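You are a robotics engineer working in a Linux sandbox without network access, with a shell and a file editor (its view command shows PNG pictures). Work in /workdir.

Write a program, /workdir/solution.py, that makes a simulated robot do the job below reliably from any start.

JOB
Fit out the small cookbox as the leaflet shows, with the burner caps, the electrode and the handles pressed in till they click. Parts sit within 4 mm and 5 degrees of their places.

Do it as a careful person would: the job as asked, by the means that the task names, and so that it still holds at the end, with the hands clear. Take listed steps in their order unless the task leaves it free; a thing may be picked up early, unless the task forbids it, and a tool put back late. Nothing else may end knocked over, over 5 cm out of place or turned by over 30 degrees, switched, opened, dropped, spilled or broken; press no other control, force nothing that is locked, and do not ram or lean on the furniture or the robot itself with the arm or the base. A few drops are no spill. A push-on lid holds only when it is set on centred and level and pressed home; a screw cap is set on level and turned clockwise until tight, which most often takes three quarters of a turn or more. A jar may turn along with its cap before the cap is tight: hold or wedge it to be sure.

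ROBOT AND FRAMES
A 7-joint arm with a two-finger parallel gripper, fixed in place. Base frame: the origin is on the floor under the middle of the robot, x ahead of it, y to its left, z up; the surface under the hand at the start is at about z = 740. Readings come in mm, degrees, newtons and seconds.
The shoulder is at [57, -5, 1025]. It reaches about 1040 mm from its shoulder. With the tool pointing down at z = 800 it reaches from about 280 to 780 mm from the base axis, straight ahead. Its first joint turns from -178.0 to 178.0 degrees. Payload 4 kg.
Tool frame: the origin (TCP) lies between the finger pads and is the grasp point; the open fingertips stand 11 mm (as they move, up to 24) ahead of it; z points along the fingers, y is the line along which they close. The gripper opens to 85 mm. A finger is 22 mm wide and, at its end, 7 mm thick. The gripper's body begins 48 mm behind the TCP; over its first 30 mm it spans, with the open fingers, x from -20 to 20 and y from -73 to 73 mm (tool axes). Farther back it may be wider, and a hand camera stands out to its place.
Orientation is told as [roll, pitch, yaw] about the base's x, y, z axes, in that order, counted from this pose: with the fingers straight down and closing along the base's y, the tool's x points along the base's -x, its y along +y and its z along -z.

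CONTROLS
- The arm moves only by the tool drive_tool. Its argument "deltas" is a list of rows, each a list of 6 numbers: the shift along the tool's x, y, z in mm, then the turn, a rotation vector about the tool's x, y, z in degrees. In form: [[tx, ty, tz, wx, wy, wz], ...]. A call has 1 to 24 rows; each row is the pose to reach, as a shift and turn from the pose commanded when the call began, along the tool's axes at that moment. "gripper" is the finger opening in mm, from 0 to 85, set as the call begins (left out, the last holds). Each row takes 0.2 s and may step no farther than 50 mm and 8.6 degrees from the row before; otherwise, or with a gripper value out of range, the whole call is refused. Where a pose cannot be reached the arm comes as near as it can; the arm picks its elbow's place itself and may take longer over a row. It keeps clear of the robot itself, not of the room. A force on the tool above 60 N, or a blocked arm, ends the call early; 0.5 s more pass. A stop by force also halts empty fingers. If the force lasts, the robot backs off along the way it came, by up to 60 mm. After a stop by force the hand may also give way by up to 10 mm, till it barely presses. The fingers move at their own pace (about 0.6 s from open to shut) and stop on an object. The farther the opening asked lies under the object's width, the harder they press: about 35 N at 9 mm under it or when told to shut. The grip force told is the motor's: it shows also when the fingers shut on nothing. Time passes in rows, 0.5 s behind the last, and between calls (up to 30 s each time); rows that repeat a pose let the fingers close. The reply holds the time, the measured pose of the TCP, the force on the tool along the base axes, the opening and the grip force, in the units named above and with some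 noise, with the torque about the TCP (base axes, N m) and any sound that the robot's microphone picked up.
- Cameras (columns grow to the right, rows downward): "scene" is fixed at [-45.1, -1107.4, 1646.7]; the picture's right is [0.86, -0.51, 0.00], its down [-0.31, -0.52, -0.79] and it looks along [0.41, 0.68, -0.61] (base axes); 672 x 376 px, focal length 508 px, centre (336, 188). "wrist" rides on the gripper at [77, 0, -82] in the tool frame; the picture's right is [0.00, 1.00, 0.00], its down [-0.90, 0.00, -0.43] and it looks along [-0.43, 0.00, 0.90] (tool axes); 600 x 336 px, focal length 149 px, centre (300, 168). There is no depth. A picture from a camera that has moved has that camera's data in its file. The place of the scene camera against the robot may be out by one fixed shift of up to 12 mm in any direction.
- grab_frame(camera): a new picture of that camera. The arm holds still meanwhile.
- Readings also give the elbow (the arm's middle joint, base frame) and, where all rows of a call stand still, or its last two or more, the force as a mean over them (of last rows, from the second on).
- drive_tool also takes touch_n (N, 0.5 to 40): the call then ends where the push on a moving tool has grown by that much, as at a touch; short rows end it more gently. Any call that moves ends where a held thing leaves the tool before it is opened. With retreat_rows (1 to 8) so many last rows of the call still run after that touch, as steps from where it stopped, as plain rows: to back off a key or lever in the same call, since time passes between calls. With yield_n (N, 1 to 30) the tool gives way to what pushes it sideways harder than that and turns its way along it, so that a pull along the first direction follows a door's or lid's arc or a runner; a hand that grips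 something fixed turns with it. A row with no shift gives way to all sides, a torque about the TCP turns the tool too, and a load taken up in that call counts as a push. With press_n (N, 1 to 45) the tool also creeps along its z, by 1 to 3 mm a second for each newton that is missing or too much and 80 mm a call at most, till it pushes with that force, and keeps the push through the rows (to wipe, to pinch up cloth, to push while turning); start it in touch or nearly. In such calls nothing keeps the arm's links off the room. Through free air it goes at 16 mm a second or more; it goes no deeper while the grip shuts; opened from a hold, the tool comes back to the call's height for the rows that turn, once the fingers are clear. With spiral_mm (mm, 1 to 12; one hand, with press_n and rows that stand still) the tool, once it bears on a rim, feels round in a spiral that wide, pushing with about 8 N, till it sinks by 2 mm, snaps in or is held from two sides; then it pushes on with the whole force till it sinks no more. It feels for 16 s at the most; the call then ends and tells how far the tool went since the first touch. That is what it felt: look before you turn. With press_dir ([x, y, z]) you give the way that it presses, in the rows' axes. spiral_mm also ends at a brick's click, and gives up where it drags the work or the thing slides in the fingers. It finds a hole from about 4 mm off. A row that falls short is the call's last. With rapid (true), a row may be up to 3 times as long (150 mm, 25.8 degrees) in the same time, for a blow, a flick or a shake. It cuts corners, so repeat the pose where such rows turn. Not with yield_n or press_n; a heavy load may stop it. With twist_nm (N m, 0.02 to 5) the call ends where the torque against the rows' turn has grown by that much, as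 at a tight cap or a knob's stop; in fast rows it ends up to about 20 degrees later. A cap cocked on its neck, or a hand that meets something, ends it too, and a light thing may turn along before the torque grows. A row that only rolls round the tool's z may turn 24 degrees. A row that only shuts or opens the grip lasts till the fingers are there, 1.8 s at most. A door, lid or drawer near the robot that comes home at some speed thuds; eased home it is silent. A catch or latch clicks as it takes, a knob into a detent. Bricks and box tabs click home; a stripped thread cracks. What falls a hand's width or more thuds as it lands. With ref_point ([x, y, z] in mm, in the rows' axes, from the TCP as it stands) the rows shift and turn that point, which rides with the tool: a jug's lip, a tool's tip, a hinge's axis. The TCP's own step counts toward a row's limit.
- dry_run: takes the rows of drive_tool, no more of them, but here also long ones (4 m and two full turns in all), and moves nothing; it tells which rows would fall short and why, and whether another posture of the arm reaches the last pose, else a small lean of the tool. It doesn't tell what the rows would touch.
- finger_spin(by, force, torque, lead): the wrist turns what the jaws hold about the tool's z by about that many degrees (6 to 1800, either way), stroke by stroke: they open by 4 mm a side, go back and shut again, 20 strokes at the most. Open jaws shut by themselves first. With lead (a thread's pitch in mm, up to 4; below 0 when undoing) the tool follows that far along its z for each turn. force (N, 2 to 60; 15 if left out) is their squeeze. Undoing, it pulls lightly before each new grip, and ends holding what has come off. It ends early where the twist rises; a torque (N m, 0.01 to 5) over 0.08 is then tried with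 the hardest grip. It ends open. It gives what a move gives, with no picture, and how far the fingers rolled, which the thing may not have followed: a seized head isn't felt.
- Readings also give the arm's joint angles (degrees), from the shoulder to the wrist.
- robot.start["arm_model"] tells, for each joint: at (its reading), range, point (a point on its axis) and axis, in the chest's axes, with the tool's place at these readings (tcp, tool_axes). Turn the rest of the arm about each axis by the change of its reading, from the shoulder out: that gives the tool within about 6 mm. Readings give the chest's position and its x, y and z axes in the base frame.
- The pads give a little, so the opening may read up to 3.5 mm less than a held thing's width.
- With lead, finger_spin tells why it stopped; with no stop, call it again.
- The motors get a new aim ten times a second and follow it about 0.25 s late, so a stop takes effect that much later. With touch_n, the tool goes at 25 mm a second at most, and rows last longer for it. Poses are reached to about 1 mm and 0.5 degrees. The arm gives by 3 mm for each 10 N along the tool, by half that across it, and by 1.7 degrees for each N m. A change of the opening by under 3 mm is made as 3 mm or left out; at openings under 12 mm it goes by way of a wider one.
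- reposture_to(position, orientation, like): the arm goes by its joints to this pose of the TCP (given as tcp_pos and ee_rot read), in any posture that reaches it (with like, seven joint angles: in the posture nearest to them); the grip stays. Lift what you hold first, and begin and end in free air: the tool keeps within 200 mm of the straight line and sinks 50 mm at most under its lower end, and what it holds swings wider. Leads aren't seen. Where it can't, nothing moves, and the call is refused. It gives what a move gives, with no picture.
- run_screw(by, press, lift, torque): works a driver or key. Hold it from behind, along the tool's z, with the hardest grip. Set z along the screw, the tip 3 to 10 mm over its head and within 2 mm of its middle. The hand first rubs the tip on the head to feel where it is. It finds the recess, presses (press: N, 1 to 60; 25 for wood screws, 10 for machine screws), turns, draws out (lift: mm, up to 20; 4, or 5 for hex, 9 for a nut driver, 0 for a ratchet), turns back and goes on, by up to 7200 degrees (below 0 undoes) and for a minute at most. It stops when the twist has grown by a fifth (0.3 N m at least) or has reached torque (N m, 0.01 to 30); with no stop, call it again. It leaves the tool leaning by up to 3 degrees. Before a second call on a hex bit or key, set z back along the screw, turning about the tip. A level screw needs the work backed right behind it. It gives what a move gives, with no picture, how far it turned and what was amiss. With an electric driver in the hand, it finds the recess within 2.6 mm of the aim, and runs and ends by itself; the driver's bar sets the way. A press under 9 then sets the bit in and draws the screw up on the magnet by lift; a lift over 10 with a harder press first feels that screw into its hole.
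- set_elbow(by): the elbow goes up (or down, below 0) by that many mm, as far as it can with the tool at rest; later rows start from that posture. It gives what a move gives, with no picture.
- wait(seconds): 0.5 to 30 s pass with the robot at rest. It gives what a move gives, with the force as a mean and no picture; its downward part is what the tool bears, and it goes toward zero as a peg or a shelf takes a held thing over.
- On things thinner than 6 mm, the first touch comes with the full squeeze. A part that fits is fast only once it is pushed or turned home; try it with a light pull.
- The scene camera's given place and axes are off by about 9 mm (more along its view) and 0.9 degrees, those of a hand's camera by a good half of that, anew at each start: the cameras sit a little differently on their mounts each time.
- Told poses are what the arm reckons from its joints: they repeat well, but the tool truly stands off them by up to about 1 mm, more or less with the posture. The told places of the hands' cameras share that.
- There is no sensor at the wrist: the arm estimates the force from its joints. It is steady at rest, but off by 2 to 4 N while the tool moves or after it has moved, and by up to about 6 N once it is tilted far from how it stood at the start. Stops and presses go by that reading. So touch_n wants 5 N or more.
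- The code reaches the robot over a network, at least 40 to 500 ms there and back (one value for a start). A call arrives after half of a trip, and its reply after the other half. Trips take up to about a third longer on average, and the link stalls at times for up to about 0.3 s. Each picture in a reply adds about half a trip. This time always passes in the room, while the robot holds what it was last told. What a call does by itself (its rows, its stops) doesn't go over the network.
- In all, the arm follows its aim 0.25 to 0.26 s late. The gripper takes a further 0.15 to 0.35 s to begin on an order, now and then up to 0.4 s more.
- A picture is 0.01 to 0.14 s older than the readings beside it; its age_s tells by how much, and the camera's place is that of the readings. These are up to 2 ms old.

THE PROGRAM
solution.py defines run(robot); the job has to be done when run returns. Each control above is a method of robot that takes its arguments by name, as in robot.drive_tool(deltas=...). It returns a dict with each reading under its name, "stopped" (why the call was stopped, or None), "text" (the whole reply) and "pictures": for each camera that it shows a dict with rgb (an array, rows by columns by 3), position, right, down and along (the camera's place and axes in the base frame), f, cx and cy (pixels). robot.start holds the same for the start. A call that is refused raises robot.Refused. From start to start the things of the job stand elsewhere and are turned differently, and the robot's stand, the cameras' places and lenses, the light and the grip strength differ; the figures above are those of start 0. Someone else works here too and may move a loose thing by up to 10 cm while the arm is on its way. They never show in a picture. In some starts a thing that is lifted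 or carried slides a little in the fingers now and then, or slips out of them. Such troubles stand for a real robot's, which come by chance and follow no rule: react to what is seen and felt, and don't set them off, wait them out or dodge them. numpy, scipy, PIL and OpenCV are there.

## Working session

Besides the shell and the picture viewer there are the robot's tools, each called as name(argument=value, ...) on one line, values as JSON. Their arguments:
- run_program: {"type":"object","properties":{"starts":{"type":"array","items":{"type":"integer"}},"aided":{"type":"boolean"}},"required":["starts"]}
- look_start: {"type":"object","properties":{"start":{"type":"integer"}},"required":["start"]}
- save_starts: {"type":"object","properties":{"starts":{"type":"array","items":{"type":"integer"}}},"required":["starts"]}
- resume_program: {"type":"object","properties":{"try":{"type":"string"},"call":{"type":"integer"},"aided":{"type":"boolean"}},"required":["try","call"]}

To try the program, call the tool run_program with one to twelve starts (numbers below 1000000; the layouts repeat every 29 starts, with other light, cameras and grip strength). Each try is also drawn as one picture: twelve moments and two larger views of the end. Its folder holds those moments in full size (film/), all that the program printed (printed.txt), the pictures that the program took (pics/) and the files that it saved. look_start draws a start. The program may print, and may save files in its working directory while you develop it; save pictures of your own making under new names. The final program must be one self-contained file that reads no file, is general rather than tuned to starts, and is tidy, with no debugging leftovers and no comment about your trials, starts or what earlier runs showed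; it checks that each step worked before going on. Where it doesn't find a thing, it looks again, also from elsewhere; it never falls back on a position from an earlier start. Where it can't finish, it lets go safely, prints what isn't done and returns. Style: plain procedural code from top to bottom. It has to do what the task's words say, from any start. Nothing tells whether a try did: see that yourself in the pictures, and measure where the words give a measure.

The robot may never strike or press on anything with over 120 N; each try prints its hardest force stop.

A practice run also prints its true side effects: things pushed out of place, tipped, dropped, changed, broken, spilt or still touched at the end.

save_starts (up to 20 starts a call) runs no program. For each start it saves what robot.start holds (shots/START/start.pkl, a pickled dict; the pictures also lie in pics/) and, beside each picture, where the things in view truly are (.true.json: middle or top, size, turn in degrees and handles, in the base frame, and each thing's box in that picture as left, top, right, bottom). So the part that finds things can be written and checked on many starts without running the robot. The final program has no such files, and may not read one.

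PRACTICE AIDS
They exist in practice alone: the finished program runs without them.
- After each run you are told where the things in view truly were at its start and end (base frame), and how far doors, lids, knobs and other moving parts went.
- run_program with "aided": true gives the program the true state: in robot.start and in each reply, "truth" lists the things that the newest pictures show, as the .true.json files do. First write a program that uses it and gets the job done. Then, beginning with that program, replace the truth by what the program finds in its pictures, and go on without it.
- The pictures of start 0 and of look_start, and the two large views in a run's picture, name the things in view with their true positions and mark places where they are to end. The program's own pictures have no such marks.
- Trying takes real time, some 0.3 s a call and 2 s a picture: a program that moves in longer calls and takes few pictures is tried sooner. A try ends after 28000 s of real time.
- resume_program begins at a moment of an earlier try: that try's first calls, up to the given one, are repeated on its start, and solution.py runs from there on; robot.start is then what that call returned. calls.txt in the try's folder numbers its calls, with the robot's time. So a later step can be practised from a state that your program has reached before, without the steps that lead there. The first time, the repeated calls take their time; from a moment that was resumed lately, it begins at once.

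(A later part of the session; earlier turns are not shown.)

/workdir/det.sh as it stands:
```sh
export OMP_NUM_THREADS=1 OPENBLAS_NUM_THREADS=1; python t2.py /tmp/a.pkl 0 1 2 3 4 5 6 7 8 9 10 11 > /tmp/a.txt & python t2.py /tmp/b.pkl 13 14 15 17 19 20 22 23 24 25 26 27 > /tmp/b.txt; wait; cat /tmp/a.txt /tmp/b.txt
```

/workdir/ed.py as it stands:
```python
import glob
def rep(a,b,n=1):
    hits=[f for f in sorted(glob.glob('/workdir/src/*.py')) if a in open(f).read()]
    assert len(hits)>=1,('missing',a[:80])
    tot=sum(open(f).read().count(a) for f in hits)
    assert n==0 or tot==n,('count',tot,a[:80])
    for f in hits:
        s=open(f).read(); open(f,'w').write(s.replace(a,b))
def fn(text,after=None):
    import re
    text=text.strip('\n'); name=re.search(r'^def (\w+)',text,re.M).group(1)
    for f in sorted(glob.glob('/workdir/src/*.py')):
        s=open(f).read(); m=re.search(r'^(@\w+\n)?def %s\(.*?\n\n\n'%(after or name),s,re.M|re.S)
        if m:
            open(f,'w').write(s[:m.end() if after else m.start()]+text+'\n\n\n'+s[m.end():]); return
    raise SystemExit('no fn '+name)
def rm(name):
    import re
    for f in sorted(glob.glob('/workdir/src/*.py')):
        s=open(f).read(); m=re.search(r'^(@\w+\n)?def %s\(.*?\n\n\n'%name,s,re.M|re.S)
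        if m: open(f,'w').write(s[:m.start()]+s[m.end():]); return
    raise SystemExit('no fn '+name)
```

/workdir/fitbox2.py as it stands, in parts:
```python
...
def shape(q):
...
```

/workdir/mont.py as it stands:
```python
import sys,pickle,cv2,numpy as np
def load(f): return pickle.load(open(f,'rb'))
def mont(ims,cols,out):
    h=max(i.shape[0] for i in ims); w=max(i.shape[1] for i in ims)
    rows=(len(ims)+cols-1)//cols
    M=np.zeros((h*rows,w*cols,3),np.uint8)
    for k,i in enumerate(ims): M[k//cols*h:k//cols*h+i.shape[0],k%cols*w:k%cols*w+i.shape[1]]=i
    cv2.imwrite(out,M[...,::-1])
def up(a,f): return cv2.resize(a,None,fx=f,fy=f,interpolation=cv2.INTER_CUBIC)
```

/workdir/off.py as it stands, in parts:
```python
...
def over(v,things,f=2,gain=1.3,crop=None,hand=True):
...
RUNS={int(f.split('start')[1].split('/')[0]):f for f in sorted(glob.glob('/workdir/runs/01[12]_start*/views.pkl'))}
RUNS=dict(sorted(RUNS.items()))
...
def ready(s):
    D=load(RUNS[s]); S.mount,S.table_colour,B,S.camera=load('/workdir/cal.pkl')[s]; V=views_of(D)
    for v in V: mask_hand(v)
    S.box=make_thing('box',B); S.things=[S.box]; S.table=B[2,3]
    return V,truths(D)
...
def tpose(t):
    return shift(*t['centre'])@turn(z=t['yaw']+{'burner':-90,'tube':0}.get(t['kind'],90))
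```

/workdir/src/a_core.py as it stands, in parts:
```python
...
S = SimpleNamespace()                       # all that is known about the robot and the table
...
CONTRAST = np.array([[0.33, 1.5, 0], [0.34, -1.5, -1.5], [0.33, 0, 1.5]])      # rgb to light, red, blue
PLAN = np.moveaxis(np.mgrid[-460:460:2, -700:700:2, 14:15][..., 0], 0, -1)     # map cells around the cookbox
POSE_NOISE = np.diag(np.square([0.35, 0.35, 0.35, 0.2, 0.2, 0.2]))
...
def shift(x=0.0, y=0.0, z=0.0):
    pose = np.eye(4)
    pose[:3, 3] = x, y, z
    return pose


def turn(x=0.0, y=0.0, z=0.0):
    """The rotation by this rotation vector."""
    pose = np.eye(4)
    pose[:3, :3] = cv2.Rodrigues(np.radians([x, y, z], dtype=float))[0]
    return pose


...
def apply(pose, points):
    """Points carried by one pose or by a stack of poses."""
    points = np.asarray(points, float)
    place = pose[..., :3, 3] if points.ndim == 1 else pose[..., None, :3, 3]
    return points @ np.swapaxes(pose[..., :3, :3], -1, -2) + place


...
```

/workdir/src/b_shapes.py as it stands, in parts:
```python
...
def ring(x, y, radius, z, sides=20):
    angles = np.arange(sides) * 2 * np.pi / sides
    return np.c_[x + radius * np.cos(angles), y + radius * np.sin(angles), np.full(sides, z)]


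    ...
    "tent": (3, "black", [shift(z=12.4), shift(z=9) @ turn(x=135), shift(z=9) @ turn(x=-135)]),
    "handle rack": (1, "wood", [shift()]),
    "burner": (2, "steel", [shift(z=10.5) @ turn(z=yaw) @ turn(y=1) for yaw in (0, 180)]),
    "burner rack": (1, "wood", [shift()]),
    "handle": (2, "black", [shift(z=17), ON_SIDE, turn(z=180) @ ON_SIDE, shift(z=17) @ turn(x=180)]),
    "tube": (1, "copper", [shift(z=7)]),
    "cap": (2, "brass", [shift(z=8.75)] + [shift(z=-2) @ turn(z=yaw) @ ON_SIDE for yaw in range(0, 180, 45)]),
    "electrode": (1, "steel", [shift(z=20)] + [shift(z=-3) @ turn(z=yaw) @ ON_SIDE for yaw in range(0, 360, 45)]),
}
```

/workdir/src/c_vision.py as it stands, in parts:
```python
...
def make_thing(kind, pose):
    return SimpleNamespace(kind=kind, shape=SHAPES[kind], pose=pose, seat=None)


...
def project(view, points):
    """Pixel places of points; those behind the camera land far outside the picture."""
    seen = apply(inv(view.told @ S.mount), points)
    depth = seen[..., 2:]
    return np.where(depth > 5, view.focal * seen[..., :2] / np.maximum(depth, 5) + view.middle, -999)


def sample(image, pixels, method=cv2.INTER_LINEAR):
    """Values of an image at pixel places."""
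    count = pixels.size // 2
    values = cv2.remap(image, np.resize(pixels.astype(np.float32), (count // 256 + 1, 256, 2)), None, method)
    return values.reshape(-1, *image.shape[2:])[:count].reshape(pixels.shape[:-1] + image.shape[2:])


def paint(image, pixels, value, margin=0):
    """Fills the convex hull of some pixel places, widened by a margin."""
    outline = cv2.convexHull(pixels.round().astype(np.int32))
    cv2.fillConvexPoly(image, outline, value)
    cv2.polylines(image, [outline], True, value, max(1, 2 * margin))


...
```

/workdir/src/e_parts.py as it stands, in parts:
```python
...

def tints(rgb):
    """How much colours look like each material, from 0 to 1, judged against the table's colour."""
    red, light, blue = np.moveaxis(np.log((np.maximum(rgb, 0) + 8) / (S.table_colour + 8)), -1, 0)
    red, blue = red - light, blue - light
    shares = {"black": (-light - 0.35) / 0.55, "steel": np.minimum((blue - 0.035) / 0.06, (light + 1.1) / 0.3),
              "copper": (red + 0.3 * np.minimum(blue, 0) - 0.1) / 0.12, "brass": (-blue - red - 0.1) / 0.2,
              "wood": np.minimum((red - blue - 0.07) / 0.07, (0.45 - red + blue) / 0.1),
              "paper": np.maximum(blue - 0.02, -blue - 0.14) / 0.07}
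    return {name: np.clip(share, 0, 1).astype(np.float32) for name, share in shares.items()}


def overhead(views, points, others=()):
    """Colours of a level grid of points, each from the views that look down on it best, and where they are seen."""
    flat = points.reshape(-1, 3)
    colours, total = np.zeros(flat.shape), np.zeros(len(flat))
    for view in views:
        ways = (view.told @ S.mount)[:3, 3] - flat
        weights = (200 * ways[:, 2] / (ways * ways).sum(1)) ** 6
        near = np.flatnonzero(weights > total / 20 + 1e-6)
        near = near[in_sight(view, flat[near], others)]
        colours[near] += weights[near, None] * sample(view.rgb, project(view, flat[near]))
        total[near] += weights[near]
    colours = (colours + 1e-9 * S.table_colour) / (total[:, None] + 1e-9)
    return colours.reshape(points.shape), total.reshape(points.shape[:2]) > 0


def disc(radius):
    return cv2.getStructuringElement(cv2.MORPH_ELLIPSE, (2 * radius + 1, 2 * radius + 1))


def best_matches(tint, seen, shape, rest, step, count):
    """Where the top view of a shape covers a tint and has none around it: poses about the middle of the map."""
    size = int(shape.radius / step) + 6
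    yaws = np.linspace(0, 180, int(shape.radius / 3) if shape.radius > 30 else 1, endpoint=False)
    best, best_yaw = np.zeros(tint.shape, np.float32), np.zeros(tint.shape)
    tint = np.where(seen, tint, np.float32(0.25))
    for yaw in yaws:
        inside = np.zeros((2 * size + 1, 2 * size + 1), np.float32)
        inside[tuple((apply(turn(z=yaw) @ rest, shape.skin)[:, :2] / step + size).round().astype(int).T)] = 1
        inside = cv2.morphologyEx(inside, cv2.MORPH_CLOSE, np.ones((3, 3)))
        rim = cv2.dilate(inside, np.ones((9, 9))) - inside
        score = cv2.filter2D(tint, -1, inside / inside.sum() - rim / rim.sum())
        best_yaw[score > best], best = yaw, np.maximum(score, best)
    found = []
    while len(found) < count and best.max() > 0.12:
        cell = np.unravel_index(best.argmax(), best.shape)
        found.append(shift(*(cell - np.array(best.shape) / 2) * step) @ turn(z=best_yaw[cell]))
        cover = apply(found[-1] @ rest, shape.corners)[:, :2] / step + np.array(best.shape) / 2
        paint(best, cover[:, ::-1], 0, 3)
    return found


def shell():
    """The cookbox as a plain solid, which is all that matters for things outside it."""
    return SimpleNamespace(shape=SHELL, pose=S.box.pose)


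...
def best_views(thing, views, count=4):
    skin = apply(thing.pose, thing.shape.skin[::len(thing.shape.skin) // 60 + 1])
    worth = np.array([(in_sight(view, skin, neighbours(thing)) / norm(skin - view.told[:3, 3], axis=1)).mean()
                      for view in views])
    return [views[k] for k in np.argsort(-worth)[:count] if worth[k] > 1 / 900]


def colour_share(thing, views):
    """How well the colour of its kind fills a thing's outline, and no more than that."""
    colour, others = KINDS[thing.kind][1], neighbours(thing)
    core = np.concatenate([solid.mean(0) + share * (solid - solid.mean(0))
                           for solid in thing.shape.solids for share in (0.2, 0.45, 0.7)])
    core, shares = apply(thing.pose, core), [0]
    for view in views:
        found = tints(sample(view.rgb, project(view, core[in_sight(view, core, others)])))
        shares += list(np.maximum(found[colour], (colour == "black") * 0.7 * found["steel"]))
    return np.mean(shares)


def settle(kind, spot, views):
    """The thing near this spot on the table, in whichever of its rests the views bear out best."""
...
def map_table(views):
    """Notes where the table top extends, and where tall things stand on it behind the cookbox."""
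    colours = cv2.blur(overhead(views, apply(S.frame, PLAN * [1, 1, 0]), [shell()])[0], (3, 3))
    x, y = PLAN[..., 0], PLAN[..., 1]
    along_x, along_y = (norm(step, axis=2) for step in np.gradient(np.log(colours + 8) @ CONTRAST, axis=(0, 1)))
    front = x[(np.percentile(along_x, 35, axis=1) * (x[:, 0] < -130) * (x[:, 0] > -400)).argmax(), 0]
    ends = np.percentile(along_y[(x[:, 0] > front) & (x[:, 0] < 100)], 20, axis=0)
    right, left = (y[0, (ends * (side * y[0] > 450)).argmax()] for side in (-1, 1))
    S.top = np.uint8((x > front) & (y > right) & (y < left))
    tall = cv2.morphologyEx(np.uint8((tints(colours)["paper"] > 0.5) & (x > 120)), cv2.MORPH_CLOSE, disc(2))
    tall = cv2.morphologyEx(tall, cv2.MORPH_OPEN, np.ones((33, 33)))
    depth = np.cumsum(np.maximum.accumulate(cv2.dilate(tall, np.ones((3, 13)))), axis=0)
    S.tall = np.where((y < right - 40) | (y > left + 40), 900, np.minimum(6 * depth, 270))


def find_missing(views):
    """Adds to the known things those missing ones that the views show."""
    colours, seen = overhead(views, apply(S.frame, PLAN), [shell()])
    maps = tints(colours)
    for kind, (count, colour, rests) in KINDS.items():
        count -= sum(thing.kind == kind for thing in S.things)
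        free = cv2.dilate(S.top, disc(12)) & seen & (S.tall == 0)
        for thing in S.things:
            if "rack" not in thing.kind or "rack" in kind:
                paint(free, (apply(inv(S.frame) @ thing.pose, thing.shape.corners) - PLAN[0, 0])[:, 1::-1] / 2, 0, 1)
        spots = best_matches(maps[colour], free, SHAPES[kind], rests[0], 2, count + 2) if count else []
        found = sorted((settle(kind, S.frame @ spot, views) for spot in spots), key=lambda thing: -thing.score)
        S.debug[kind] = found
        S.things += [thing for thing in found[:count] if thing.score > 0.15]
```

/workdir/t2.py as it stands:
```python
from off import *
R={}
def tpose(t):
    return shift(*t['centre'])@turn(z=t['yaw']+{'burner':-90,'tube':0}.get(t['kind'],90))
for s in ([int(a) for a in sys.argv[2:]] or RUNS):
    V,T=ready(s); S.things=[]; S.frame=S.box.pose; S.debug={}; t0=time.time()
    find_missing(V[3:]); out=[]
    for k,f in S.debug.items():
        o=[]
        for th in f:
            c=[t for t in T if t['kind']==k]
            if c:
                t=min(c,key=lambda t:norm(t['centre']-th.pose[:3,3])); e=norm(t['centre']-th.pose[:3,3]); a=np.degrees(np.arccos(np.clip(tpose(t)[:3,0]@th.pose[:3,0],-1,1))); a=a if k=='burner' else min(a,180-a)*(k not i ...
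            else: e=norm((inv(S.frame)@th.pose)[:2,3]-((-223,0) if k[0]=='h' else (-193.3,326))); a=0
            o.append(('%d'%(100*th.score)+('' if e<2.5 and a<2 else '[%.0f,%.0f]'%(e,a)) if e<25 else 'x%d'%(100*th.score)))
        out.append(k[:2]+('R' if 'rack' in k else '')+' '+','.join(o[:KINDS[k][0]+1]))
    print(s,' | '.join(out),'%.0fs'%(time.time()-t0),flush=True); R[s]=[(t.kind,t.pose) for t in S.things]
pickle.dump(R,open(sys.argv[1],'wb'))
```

```bash
cd /workdir && sed -i 's/    find_missing(V\[3:\])/    map_table(V[3:]); find_missing(V[3:])/' t2.py && bash det.sh
```

```text
0 gr 54,51,x19 | te 59,56,43,x15 | haR x26,x6 | bu 30[5,178],24[17,179],x8 | buR 21,x0 | ha 63,61,x22 | tu 60,x18 | ca 66,63,x0 | el 16,x15 9s
1 gr 52,x42,x24 | te 63,61,32,x14 | haR x31,x17 | bu 37[1,179],x15,8[11,171] | buR 18,x2 | ha 54,48[3,0],x34 | tu 57,x17 | ca 60[3,0],59[3,0],x0 | el 16,x2 10s
2 gr 64,62,x20 | te 64,56,49,x24 | haR 53,x27 | bu 32[2,179],26[2,178],x21 | buR 20[5,0],x9 | ha 67,66,x20 | tu 62,x17 | ca 77,72,x0 | el x2,x0 9s
3 gr 72,65,x24 | te 61,59,40,x14 | haR x28,x7 | bu 36[5,179],24[1,179],x10 | buR 19[22,0],x11 | ha 64,61,x26 | tu 64,x16 | ca 76,64,x0 | el x13,x12 9s
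4 gr 37,x20,x13 | te 58,53,32,x17 | haR x21,x18 | bu 33[3,179],27[2,178],x8 | buR 14,x6 | ha 57,57,x14 | tu 13[5,4],x6 | ca 56,47,x0 | el x1,x1 9s
5 gr 56,52,x17 | te 51,49,42,x13 | haR x29,24[12,0] | bu 39[6,179],27[5,179],x7 | buR 23[5,0],x1 | ha 55,50[2,17],x26 | tu 62,x16 | ca 67[3,0],61,x0 | el x11,x9 9s
6 gr 66,59,x18 | te 55,49,48,x14 | haR x10,x5 | bu 33[4,179],25[2,179],x19 | buR x3,x0 | ha 70,66,x17 | tu 52,x19 | ca 64,60,x0 | el x6,x4 10s
7 gr 55,52,x17 | te 55[3,0],51,47[3,0],x28 | haR 36,x29 | bu 32[4,178],26[3,178],x5 | buR 20,x12 | ha 73,56,x34 | tu 33,x7 | ca 68[3,0],67,x0 | el x4,x4 8s
8 gr 61,50[25,0],x26 | te 62,59,49,x18 | haR x33,x6 | bu 33[1,179],30[15,179],x6 | buR 31[5,0],x2 | ha 61,59,x19 | tu 69,x18 | ca 75,75,x0 | el x6,x2 8s
9 gr 63,58,x16 | te 65,63,45,x33 | haR x22,x5 | bu 35[3,179],19[2,178],x11 | buR x3,x2 | ha 73,60,x18 | tu 65,x11 | ca 78,72,x1 | el x6,x3 7s
10 gr 62,53[5,0],x21 | te 63,58,54,x24 | haR 44,x29 | bu 44[4,179],37[1,179],x9 | buR 23,x12 | ha 49,27[9,15],x21 | tu 26,x8 | ca 73,71,x0 | el x7,x4 7s
11 gr 62,58,x22 | te 54,46,44[3,1],x19 | haR 47,x12 | bu 38[5,179],33[4,179],x7 | buR 27[4,0],x0 | ha 57,54[2,33],x13 | tu 73,x31 | ca 68[3,0],67[3,0],x0 | el x16,x3 7s
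13 gr 61,56,x25 | te 60,58,41,x18 | haR x32,x7 | bu 33[4,179],27[4,179],x8 | buR 25,x1 | ha 56,45[1,13],x24 | tu 66,x19 | ca 69,56[3,0],x0 | el x3,x3 9s
14 gr 47,47,x15 | te 68,59,35,x16 | haR x24,x8 | bu 29,27[2,178],x9 | buR 23[5,0],x9 | ha 59,56,x31 | tu 56,x15 | ca 65,63,x0 | el x27,x9 10s
15 gr 67,62,x18 | te 64,51[3,0],45[3,0],x12 | haR 42,x29 | bu 49[4,179],33[2,179],x10 | buR 18[3,0],x13 | ha 68,59,x17 | tu 82,x22 | ca 67,51,x0 | el 31,x15 10s
17 gr 62,57,x17 | te 65,47,44,x21 | haR x32,x12 | bu 44[6,179],36[5,179],x20 | buR 22[3,0],x14 | ha 64,62,x27 | tu 66,x16 | ca 67[3,0],67[3,0],x0 | el x9,x2 10s
19 gr 59,53,x15 | te 70,60,44,x19 | haR x23,x17 | bu 38[1,179],31[1,179],x14 | buR x5,x4 | ha 68,53[1,3],x52 | tu 61,x20 | ca 68,66,x0 | el x14,x7 9s
20 gr 61,57,x16 | te 59,56,40[5,0],x14 | haR 33,x30 | bu 41[5,179],30[2,179],x7 | buR 24[5,0],x3 | ha 72,40,x19 | tu 60,x29 | ca 71,69,x0 | el 19,x7 9s
22 gr 65,62,x24 | te 66,50,37[2,2],x15 | haR x32,x21 | bu 48[2,179],42[2,179],x9 | buR 23[5,0],x12 | ha 70,59,x48 | tu 75,x11 | ca 78,70,x0 | el x9,x7 9s
23 gr 53,47,x14 | te 61,47,38,x10 | haR 37,x26 | bu 42[2,179],31[2,178],x11 | buR 20[4,0],x7 | ha 63,46[2,23],x18 | tu 70,x25 | ca 69,58,x0 | el x13,x10 8s
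24 gr 61,59,x25 | te 54,50,45,x16 | haR x31,x10 | bu 46[5,179],36[4,179],x10 | buR 23,x12 | ha 62,58,x24 | tu 67,x20 | ca 70,65,x0 | el 24,x16 8s
25 gr 56,54,x16 | te 56,55,44,x27 | haR x25,x8 | bu 46[0,179],33[1,179],x7 | buR 21,x8 | ha 63,56,x22 | tu 71,x19 | ca 69,65,x0 | el x12,x2 7s
26 gr 66,63,x22 | te 66,60,31[13,0],x21 | haR x28,x10 | bu 36[3,179],33[2,179],x19 | buR 27[3,0],x2 | ha 71,45,x22 | tu 71,x20 | ca 72,62,x0 | el 26,x13 7s
27 gr 56,55,x20 | te 57,48,42,x15 | haR x21,x15 | bu 37[2,179],28[1,179],x9 | buR 19[3,0],x2 | ha 60,51,x22 | tu 68,x22 | ca 66,38,x0 | el 22,x2 7s
```

```bash
cd /workdir && sed -i "s/{'burner':-90,'tube':0}/{'tube':0}/" t2.py off.py && python - <<'E'
from off import *
ims=[]
for s in RUNS:
    V,T=ready(s); t=[t for t in T if t['kind']=='electrode'][0]; th=make_thing('electrode',tpose(t)); S.things=[]
    vs=best_views(th,V[3:]); 
    sup=fit(th,vs,(2,2,1,.05,.05,.05),(2,1.5))
    c=np.concatenate([sample(v.rgb,project(v,apply(th.pose,[(0,0,z) for z in(-6,0,6)]))) for v in vs]); r=np.log((c+8)/(S.table_colour+8))
    o=np.concatenate([sample(v.rgb,project(v,apply(th.pose,ring(0,0,22,0,8)))) for v in vs]); o=np.log((o+8)/(S.table_colour+8))
    f=lambda r:np.median(np.c_[r[:,1],r[:,0]-r[:,1],r[:,2]-r[:,1]],0)
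    print(s,'%.2f'%sup,f(r),f(o))
    for v in vs[:2]:
        u=project(v,th.pose[:3,3]).astype(int); ims.append(up(np.clip(np.pad(v.raw,((20,20),(20,20),(0,0)))[u[1]:u[1]+40,u[0]:u[0]+40]/S.table_colour*170,0,255).astype(np.uint8),4))
mont(ims,12,'v/a.png')
E
```

```text
0 0.30 [-0.02 -0.03  0.08] [-0.07 -0.   -0.01]
1 0.32 [ 0.02 -0.04  0.1 ] [-0.02 -0.02  0.01]
2 0.55 [-0.22  0.01  0.02] [-0.21 -0.   -0.  ]
3 0.54 [ 0.08 -0.02  0.08] [-0.05  0.02 -0.02]
4 0.16 [ 0.02 -0.03  0.09] [-0.03 -0.01  0.  ]
5 0.30 [-0.1  -0.    0.05] [-0.09 -0.01  0.01]
6 0.48 [ 0.02 -0.    0.05] [ 0.04  0.   -0.  ]
7 0.45 [-0.01 -0.    0.05] [-0.03  0.01  0.  ]
8 0.58 [ 0.04 -0.    0.04] [ 0.07 -0.01  0.  ]
9 0.42 [0.03 0.   0.04] [-0.1   0.   -0.02]
10 0.43 [-0.06 -0.01  0.07] [-0.06  0.   -0.01]
11 0.38 [-0.16  0.04 -0.01] [ 0.18  0.02 -0.01]
13 0.47 [-0.11 -0.    0.05] [ 0.09 -0.01 -0.  ]
14 0.43 [-0.09 -0.02  0.08] [-0.27  0.   -0.02]
15 0.50 [-0.16 -0.01  0.09] [-0.24  0.01  0.01]
17 0.42 [-0.15 -0.    0.04] [-0.08 -0.01  0.01]
19 0.47 [-0.3  -0.01  0.09] [-0.21  0.01  0.01]
20 0.36 [-0.02 -0.01  0.08] [-0.02  0.   -0.01]
22 0.53 [ 0.15 -0.03  0.08] [ 0.11 -0.01  0.  ]
23 0.39 [0.05 0.   0.04] [ 0.15 -0.01  0.01]
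24 0.43 [ 0.06 -0.02  0.07] [-0. -0.  0.]
25 0.55 [0.01 0.01 0.05] [-0.11  0.07 -0.08]
26 0.42 [-0.05 -0.01  0.09] [-0.1   0.02 -0.  ]
27 0.35 [-0.1  -0.01  0.06] [ 0.04 -0.01  0.02]
```

View /workdir/v/a.png

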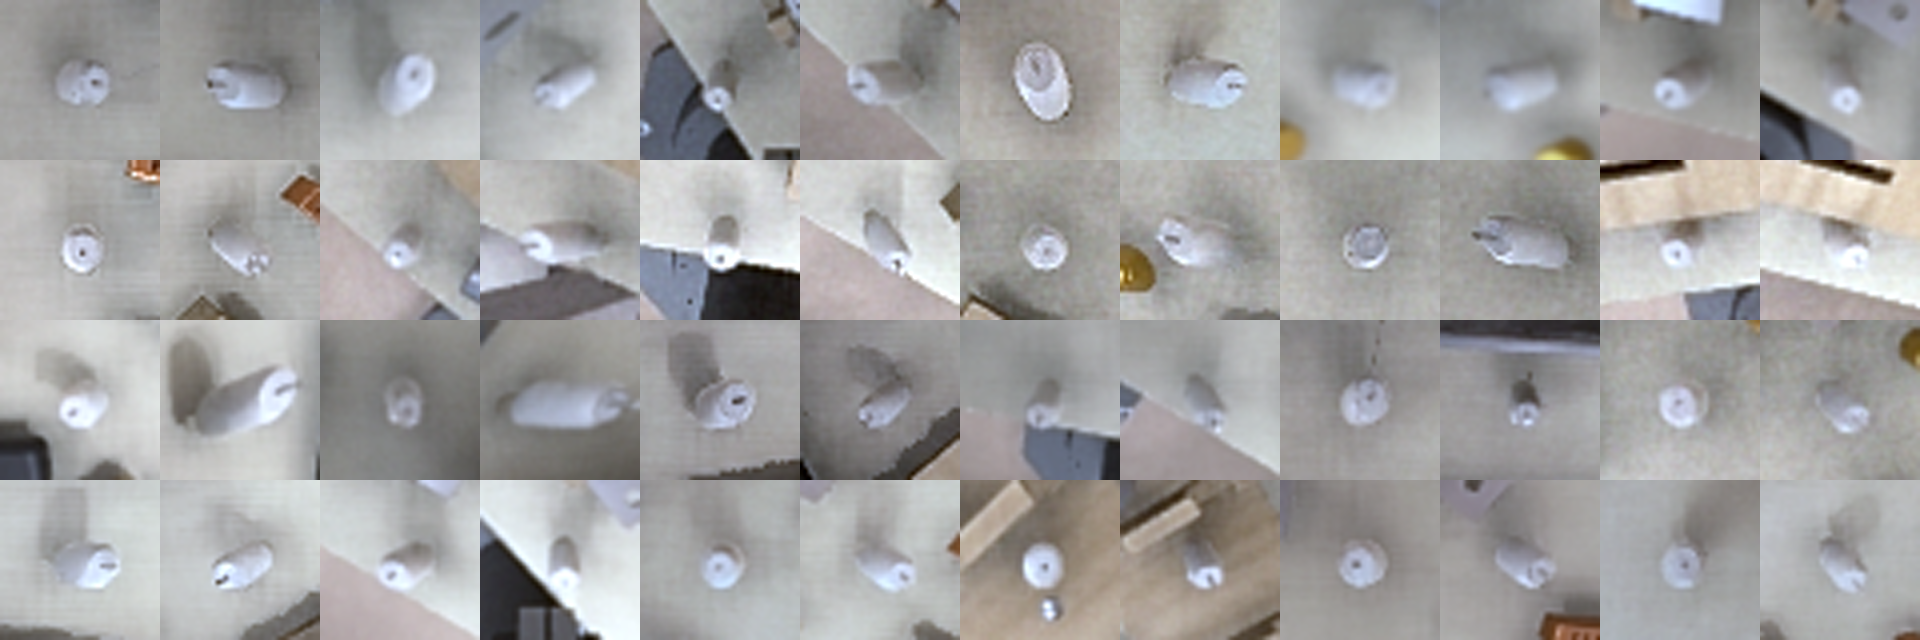

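```bash
cd /workdir && python - <<'E'
from ed import *
fn('''
def tints(rgb):
    """How much colours look like each material (0: not, 1: fully), judged against the table's colour."""
    red, light, blue = np.moveaxis(np.log((np.maximum(rgb, 0) + 8) / (S.table_colour + 8)), -1, 0)
    red, blue = red - light, blue - light
    shares = {"black": (-light - 0.35) / 0.55,
              "steel": np.minimum((blue - 0.02) / 0.06, (light + 1.1) / 0.3),
              "white": np.minimum(blue / 0.09, (light + 0.6) / 0.3),
              "copper": (red + 0.3 * np.minimum(blue, 0) - 0.1) / 0.12,
              "brass": (-blue - red - 0.1) / 0.2,
              "wood": np.min([(red - 0.4 * blue - 0.02) / 0.07, (0.5 - red + blue) / 0.1, (light + 0.9) / 0.4], axis=0),
              "paper": np.maximum(blue - 0.02, -blue - 0.14) / 0.07}
    return {name: np.clip(share, -0.4, 1.4).astype(np.float32) for name, share in shares.items()}
''')
rep('return np.mean(shares)','return np.clip(shares, 0, 1).mean()')
rep('    tint = np.where(seen, tint, np.float32(0.25))\n','')
rep('def best_matches(tint, seen, shape, rest, step, count):','def best_matches(tint, shape, rest, count, step=2):')
rep('best.max() > 0.12','best.max() > 0.2')
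fn('''
def find_missing(views):
    """Adds to the known things those missing ones that the views show."""
    for kind, (count, colour, rests) in KINDS.items():
        count -= sum(thing.kind == kind for thing in S.things)
        if count == 0:
            continue
        height = min(0.85 * apply(rests[0], SHAPES[kind].corners)[:, 2].max(), 31)
        colours, seen = overhead(views, apply(S.frame, PLAN + [0, 0, height]), [shell()])
        free = cv2.dilate(S.top, disc(5 if SHAPES[kind].radius < 30 else 12)) & seen & (S.tall == 0)
        for thing in S.things:
            if "rack" not in thing.kind or "rack" in kind:
                paint(free, (apply(inv(S.frame) @ thing.pose, thing.shape.corners) - PLAN[0, 0])[:, 1::-1] / 2, 0, 2)
        spots = best_matches((tints(colours)[colour] - tints(S.table_colour)[colour]) * free, SHAPES[kind], rests[0], count + 2)
        found = sorted((settle(kind, S.frame @ spot, views) for spot in spots), key=lambda thing: -thing.score)
        S.debug[kind] = found
        S.things += [thing for thing in found[:count] if thing.score > 0.12]
''')
rep('np.mgrid[-460:460:2, -700:700:2, 14:15]','np.mgrid[-460:460:2, -700:700:2, :1]')
rep('PLAN * [1, 1, 0]','PLAN')
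rep('"electrode": (1, "steel"','"electrode": (1, "white"')
E
bash det.sh | sed 's/| tu.*| el/| el/'
```

```text
0 gr 54,54,x19 | te 60,56,44,x15 | haR x31,x26 | bu 34[5,2],31[5,1],x19 | buR 11[5,0],x1 | ha 64,64,x21 | el 20,x15 14s
1 gr 54,52,x18 | te 63,61,32,x15 | haR x32,x19 | bu 38,x24,x17 | buR 19,x2 | ha 57,x34,x26 | el x24,x9 15s
2 gr 64,63,x20 | te 64,56,50,x18 | haR x24,x17 | bu 39,32,x14 | buR x3,x3 | ha 70,66,x25 | el x25,x5 16s
3 gr 72,68,x24 | te 61,59,41,x15 | haR x30,x17 | bu 42[5,1],30,x7 | buR 17[15,0],x1 | ha 71,69,x24 | el 35,x17 14s
4 gr 38,24[5,0],x9 | te 59,54,33,x19 | haR x30,x28 | bu 38,31,x24 | buR x6,x2 | ha 57,57,x14 | el x4,x1 15s
5 gr 53,53,x13 | te 51,49,45,x14 | haR x27,x23 | bu 44,31[4,1],x21 | buR x2,x1 | ha 56,51[2,17],x31 | el x14,x13 14s
6 gr 70,62,x19 | te 56,50,49,x15 | haR x30,x27 | bu 35[11,179],32,x20 | buR x3,x3 | ha 76,75,x24 | el x9,x6 15s
7 gr 56,55,x17 | te 58,51,47[3,0],x28 | haR x30,x25 | bu 36[4,2],28[3,2],x22 | buR 19,x2 | ha 73,64,x32 | el x6,x4 14s
8 gr 65,63,x17 | te 68,63,51,x19 | haR x28,x26 | bu 42,40[4,1],x23 | buR 15[19,0],x1 | ha 71,69,x21 | el x7,x3 15s
9 gr 65,62,x17 | te 65,63,46,x18 | haR x26,x14 | bu 44,26,x19 | buR x8,x2 | ha 73,70,x19 | el x9,x7 15s
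10 gr 69,63,x23 | te 63,59,56,x23 | haR x28,x22 | bu 50[4,1],43,x16 | buR x3,x2 | ha 50,29[10,1],x20 | el 26,x10 14s
11 gr 62,60,x22 | te 54,47,44[3,1],x18 | haR x33,x24 | bu 44,38[4,1],x25 | buR x3,x2 | ha 61,54[2,34],x37 | el x8,5[21,0] 14s
13 gr 61,58,x18 | te 59,58,42,x13 | haR x19,x16 | bu 40[4,1],32[4,1],x18 | buR x2,x1 | ha 60,47[1,13],x23 | el x7,x4 14s
14 gr 49,48,x18 | te 70,59,36,x17 | haR x20,x5 | bu 33[1,178],32,x9 | buR x5,x4 | ha 59,x39,x26 | el x15,x11 15s
15 gr 68,62,x20 | te 51[3,0],45[3,0],x21,x17 | haR 41,x19 | bu 52[4,1],38,x23 | buR 11[11,0],x3 | ha 68,59,x30 | el x15,x6 16s
17 gr 62,59,x18 | te 65,48,46,x21 | haR x32,x30 | bu 49[5,1],39[5,1],x24 | buR x3,x1 | ha 65,64,x28 | el x15,x6 15s
19 gr 60,53,x15 | te 71,61,45,x20 | haR x23,x21 | bu 44,35,x16 | buR x5,x4 | ha 68,x52,x23 | el 30,x23 15s
20 gr 62,59,x16 | te 59,59,58,x14 | haR 36,x33 | bu 46,36,x23 | buR x1,x1 | ha 76,40,x21 | el x7,x6 15s
22 gr 66,64,x24 | te 67,60,50,x19 | haR x32,x26 | bu 51,46,x25 | buR x13,x1 | ha 74,69,x45 | el x17,x10 15s
23 gr 54,50,x15 | te 61,47,39,x14 | haR x26,x26 | bu 47[3,1],37,x19 | buR x5,x4 | ha 68,50[2,23],x17 | el x6,x6 15s
24 gr 61,61,x27 | te 55,50,47,x16 | haR x31,x21 | bu 51[6,1],40[4,1],x25 | buR x2,x0 | ha 67,63,x27 | el x8,x4 15s
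25 gr 57,57,x16 | te 56,55,45,x22 | haR x32,x22 | bu 53,37,x29 | buR 19,x1 | ha 66,62,x18 | el 34,x22 14s
26 gr 68,64,x23 | te 66,60,53,x18 | haR x30,x26 | bu 42,39[3,1],x20 | buR 12[13,0],x3 | ha 69,46,x31 | el 32,x17 14s
27 gr 59,55,x23 | te 58,48,44,x15 | haR x21,x16 | bu 43,23[15,1],x23 | buR 7[25,0],x3 | ha 65,54,x43 | el x8,x8 14s
```

```bash
cd /workdir && python - <<'E'
from ed import *
rep('def best_matches(tint, shape, rest, count, step=2):','def best_matches(tint, free, shape, rest, count, step=2):')
rep('''        score = cv2.filter2D(tint, -1, inside / inside.sum() - rim / rim.sum())
''','''        (fill, shown), (spill, beside) = ([cv2.filter2D(layer, -1, part / part.sum()) for layer in layers]
                                          for part in (inside, rim))
        score = (fill - shown * spill / (beside + 0.01)) * np.minimum(1.5 * beside, 1)
''')
rep('''    for yaw in yaws:
        inside''','''    layers = np.float32([tint * free, free])
    for yaw in yaws:
        inside''')
rep('best_matches((tints(colours)[colour] - tints(S.table_colour)[colour]) * free, SHAPES','best_matches(tints(colours)[colour], free, SHAPES')
rep('        S.debug[kind] = found\n','        S.debug[kind] = found; S.dmap = {**getattr(S, "dmap", {}), kind: (tints(colours)[colour] + 0.4) / 1.8 * free}\n')
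E
cat > t4.py <<'E'
from off import *
ims=[]
kinds=sys.argv[1].split(',')
for s in map(int,sys.argv[2:]):
    V,T=ready(s); S.things=[]; S.frame=S.box.pose; S.debug={}; map_table(V[3:]); find_missing(V[3:])
    for k in kinds:
        a=np.repeat(np.uint8(S.dmap[k]*255)[...,None],3,2)
        for n,t in enumerate(S.debug[k]):
            c=(apply(inv(S.frame)@t.pose,t.shape.corners)-PLAN[0,0])[:,1::-1]/2
            cv2.polylines(a,[cv2.convexHull(c.round().astype(np.int32))],True,(0,255,0) if n<KINDS[k][0] else (255,0,0))
        ims.append(a[::-1,::-1][70:400,40:660])
mont(ims,3,'v/a.png')
E
python t4.py "handle rack,burner rack,electrode" 2 6 13
```

```text
(no output)
```

View /workdir/v/a.png

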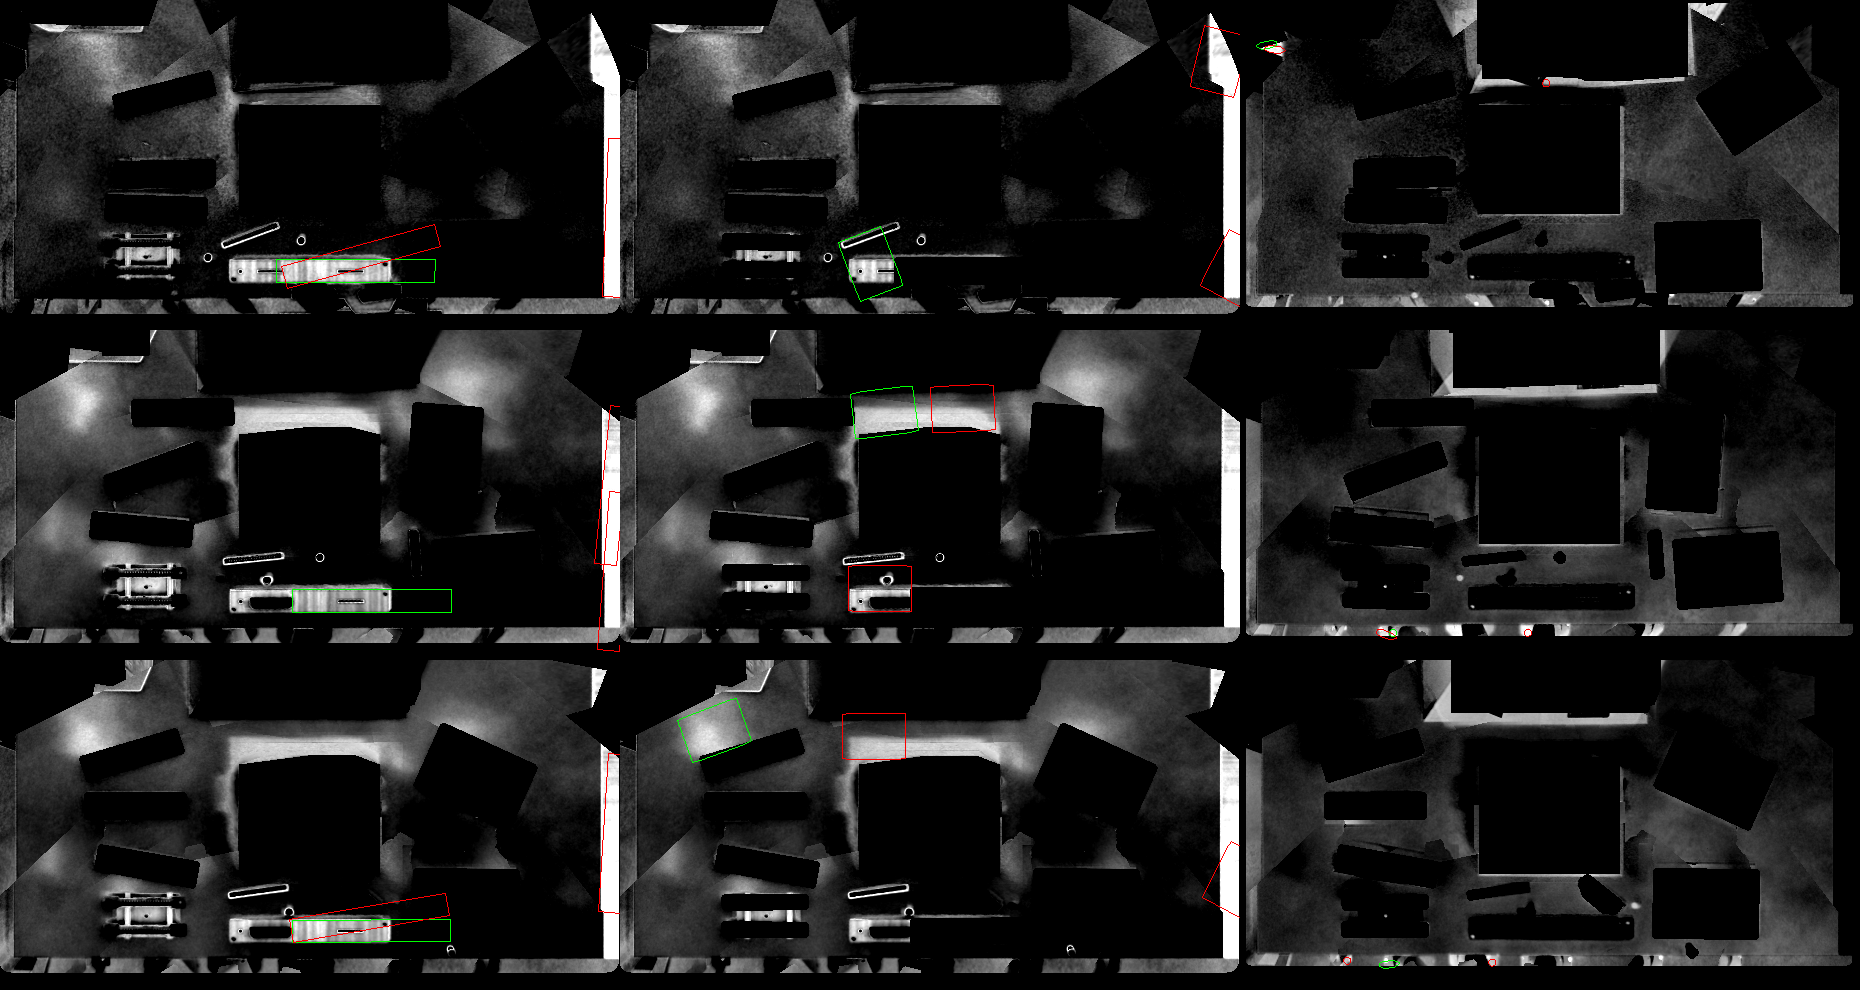

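```bash
cd /workdir && python - <<'E'
from ed import *
fn('''
def best_matches(tint, free, shape, rest, count):
    """Spots on the table where the top view of a shape covers a tint and has none around it."""
    size = int(shape.radius / CELL) + 6
    layers = np.float32([tint * free, free])
    best, best_yaw = np.zeros(tint.shape), np.zeros(tint.shape)
    for yaw in np.linspace(0, 180, int(shape.radius / 3) if shape.radius > 30 else 1, endpoint=False):
        inside = np.zeros((2 * size + 1, 2 * size + 1), np.float32)
        for solid in shape.solids:
            paint(inside, apply(turn(z=yaw) @ rest, solid)[:, 1::-1] / CELL + size, 1)
        rim = cv2.dilate(inside, disc(4)) - inside
        (fill, shown), (spill, beside) = ([cv2.filter2D(layer, -1, part / part.sum()) for layer in layers]
                                          for part in (inside, rim))
        score = (fill - shown * spill / (beside + 0.01)) * np.minimum(1.5 * beside, 1) * S.top * (S.tall == 0)
        best_yaw[score > best], best = yaw, np.maximum(score, best)
    spots = []
    while len(spots) < count and best.max() > 0.2:
        cell = np.unravel_index(best.argmax(), best.shape)
        spots.append(S.frame @ shift(*PLAN[cell]) @ turn(z=best_yaw[cell]))
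        paint(best, on_plan(spots[-1] @ rest, shape.corners), 0, 3)
    return spots
''')
fn('''
def on_plan(pose, points):
    """Column and row of points on the map of the table."""
    return (apply(inv(S.frame) @ pose, points) - PLAN[0, 0])[..., 1::-1] / CELL
''',after='disc')
fn('''
def find_missing(views):
    """Adds to the known things those missing ones that the views show."""
    for kind, (count, colour, rests) in KINDS.items():
        count -= sum(thing.kind == kind for thing in S.things)
        if count == 0:
            continue
        height = min(0.85 * apply(rests[0], SHAPES[kind].corners)[:, 2].max(), 31)
        colours, seen = overhead(views, apply(S.frame, PLAN + [0, 0, height]), [shell()])
        free = np.uint8(seen)
        for thing in S.things:
            if "rack" not in thing.kind or "rack" in kind:
                paint(free, on_plan(thing.pose, thing.shape.corners), 0, 2)
        spots = best_matches(tints(colours)[colour], free, SHAPES[kind], rests[0], count + 3)
        found = sorted((settle(kind, spot, views) for spot in spots), key=lambda thing: -thing.score)
        S.debug[kind] = found; S.dmap = {**getattr(S, "dmap", {}), kind: (tints(colours)[colour] + 0.4) / 1.8 * free}
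        S.things += [thing for thing in found[:count] if thing.score > 0.12]
''')
rep('''PLAN = np.moveaxis(np.mgrid[-460:460:2, -700:700:2, :1][..., 0], 0, -1)     # map cells around the cookbox''','''CELL = 2
PLAN = np.moveaxis(np.mgrid[-420:420:CELL, -680:680:CELL, :1][..., 0], 0, -1)    # map cells around the cookbox''')
rep('''** 6
        near = np.flatnonzero(weights > total / 20 + 1e-6)''','''** 4
        near = np.flatnonzero(weights > total / 15 + 1e-4)''')
rep('''    "handle rack": (1, "wood", [shift()]),
''','')
rep('''    "burner rack": (1, "wood", [shift()]),
''','')
rep('''    "electrode": (1, "white"''','''    "handle rack": (1, "wood", [shift()]),
    "burner rack": (1, "wood", [shift()]),
    "electrode": (1, "white"''')
E
bash det.sh
```

```text
0 gr 54,54,x19 | te 60,56,44,x22 | bu 34[5,2],31[5,1],x20 | ha 64,64,20[18,29] | tu 60,x18 | ca 66,63,x3 | haR 19[10,0],x8 | buR 16,x1 | el 20,x16 24s
1 gr 54,52,x18 | te 63,61,32,x12 | bu 38,x21,x19 | ha 57,51,x23 | tu 57,x17 | ca 60[3,0],59[3,0],x3 | haR 31,x8 | buR 19,x3 | el x24,23 23s
2 gr 64,63,x20 | te 64,56,50,x18 | bu 39,32,x14 | ha 70,66,x22 | tu 62,x17 | ca 77,72,x4 | haR 57,x8 | buR x1,x1 | el x13,x8 22s
3 gr 72,68,x24 | te 61,59,41,x15 | bu 42[5,1],30,x14 | ha 71,69,x31 | tu 64,x16 | ca 76,64,x2 | haR x13,8[20,0] | buR x0,x0 | el x38,35 23s
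4 gr 38,24[5,0],x10 | te 59,54,33,x18 | bu 38,31,x24 | ha 57,57,x21 | tu 13[5,4],x6 | ca 56,48,x4 | haR 34,x16 | buR x3,x2 | el 11,x4 23s
5 gr 53,53,x17 | te 52,49,45,x13 | bu 44,31[4,1],x20 | ha 56,51[2,17],x29 | tu 61,x15 | ca 67[3,0],61,x7 | haR 21[5,0],x16 | buR x1,x0 | el 17,x13 21s
6 gr 70,62,x24 | te 56,50,49,x15 | bu 35[11,179],32,x21 | ha 76,75,x25 | tu 52,x19 | ca 64,60,x5 | haR 40,x5 | buR x2,x2 | el x9,x7 21s
7 gr 56,55,x17 | te 58,51,47[3,0],x25 | bu 31[5,1],28[3,2],x23 | ha 73,64,x32 | tu 32,x12 | ca 68[3,0],67,x4 | haR 41,x9 | buR 19,x4 | el x17,x17 21s
8 gr 65,63,x17 | te 63,59,51,x19 | bu 42,40[4,1],x21 | ha 71,69,x19 | tu 69,x18 | ca 75,75,x6 | haR 30[10,0],x11 | buR 23,x1 | el 30,x7 21s
9 gr 65,62,x22 | te 65,63,46,x34 | bu 44,26,x24 | ha 73,70,x19 | tu 65,x11 | ca 78,72,x5 | haR 33[9,0],x5 | buR x3,x2 | el 20,x9 21s
10 gr 69,63,x23 | te 63,59,56,x24 | bu 49,43,x27 | ha 71,50,x24 | tu 26,11[10,11] | ca 73,71,x3 | haR 50,x11 | buR x3,x1 | el 26,x13 22s
11 gr 62,60,x22 | te 54,47,44[3,1],x18 | bu 44,38[4,1],x25 | ha 61,54[2,34],x41 | tu 73,x31 | ca 68[3,0],67[3,0],x3 | haR 48,x9 | buR x3,x3 | el 14,x11 21s
13 gr 61,58,x18 | te 60,58,42,x18 | bu 40[4,1],29[8,1],x21 | ha 60,47[1,13],x21 | tu 66,x19 | ca 69,56[3,0],x4 | haR 33,x8 | buR x3,x2 | el 11[6,0],x7 24s
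14 gr 49,48,x18 | te 70,59,36,x15 | bu 33[1,178],32,x9 | ha 65,61,x24 | tu 56,x15 | ca 63,62,x1 | haR 45,x6 | buR 2[14,0],x1 | el 27,x13 23s
15 gr 68,62,x20 | te 65,51[3,0],45[3,0],x12 | bu 52[4,1],38,x22 | ha 68,59,x26 | tu 82,x22 | ca 68,51,x1 | haR 43,x18 | buR 5[21,0],x3 | el x38,34 22s
17 gr 62,59,x18 | te 65,48,46,x21 | bu 49[6,1],39[5,1],x24 | ha 65,64,x23 | tu 67,x16 | ca 67[3,0],67[3,0],x4 | haR x19,18[10,0] | buR x2,x2 | el x17,x15 23s
19 gr 60,53,x15 | te 71,61,46,x19 | bu 44,35,x21 | ha 68,54[1,3],x21 | tu 61,x19 | ca 69,67 | haR 45,x8 | buR x3,x1 | el 30,x23 22s
20 gr 62,59,x16 | te 59,59,58,x14 | bu 46,36,x24 | ha 76,40,x21 | tu 59,x28 | ca 71,69,x2 | haR 38,x10 | buR x2,x2 | el 24,x11 21s
22 gr 66,64,x24 | te 67,60,50,x18 | bu 51,46,x28 | ha 73,69,x40 | tu 75,x12 | ca 78,70,x4 | haR 20[11,0],x4 | buR x1,x1 | el 40,x17 20s
23 gr 54,50,x18 | te 61,47,39,x14 | bu 47[3,1],37,x20 | ha 68,50[2,23],x17 | tu 70,x22 | ca 69,57,x3 | haR 42,x7 | buR x2,x1 | el x7,x6 20s
24 gr 61,61,x27 | te 55,50,47,x16 | bu 51[6,1],40[4,1],x23 | ha 68,63,x24 | tu 67,x20 | ca 70,65 | haR x16,14 | buR x2,x2 | el 30,x20 20s
25 gr 57,57,x19 | te 56,55,45,x16 | bu 53,36,x30 | ha 66,62,x21 | tu 71,x20 | ca 69,64,x4 | haR 24[9,0],x11 | buR 19,x3 | el 34,x17 21s
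26 gr 68,64,x23 | te 66,60,53,x20 | bu 42,39[3,1],x25 | ha 69,46,x41 | tu 71,x20 | ca 73,62,x3 | haR x17,x16 | buR 8[19,0],x4 | el 32,x14 22s
27 gr 59,55,x23 | te 58,48,44,x15 | bu 43,23[15,1],x10 | ha 65,54,x22 | tu 68,x22 | ca 65,39 | haR 19[4,0],x8 | buR 7[25,0],x3 | el x19,x10 20s
```

```bash
cd /workdir && python - <<'E'
from off import *
ims=[]
for s in (3,24):
    V,T=ready(s); B=S.box.pose
    hr=make_thing('handle rack',B@shift(-223,0,0)@turn(z=90)); br=make_thing('burner rack',B@shift(-193.3,326,0)@turn(z=90))
    bs=[make_thing('burner',tpose(t)) for t in T if t['kind']=='burner']
    ims+=[over(V[9],[hr],4,crop=(hr.pose[:3,3],960,520)),over(V[17],[br]+bs,6,crop=(br.pose[:3,3],960,520))]
mont(ims,2,'v/a.png')
E
```

```text
(no output)
```

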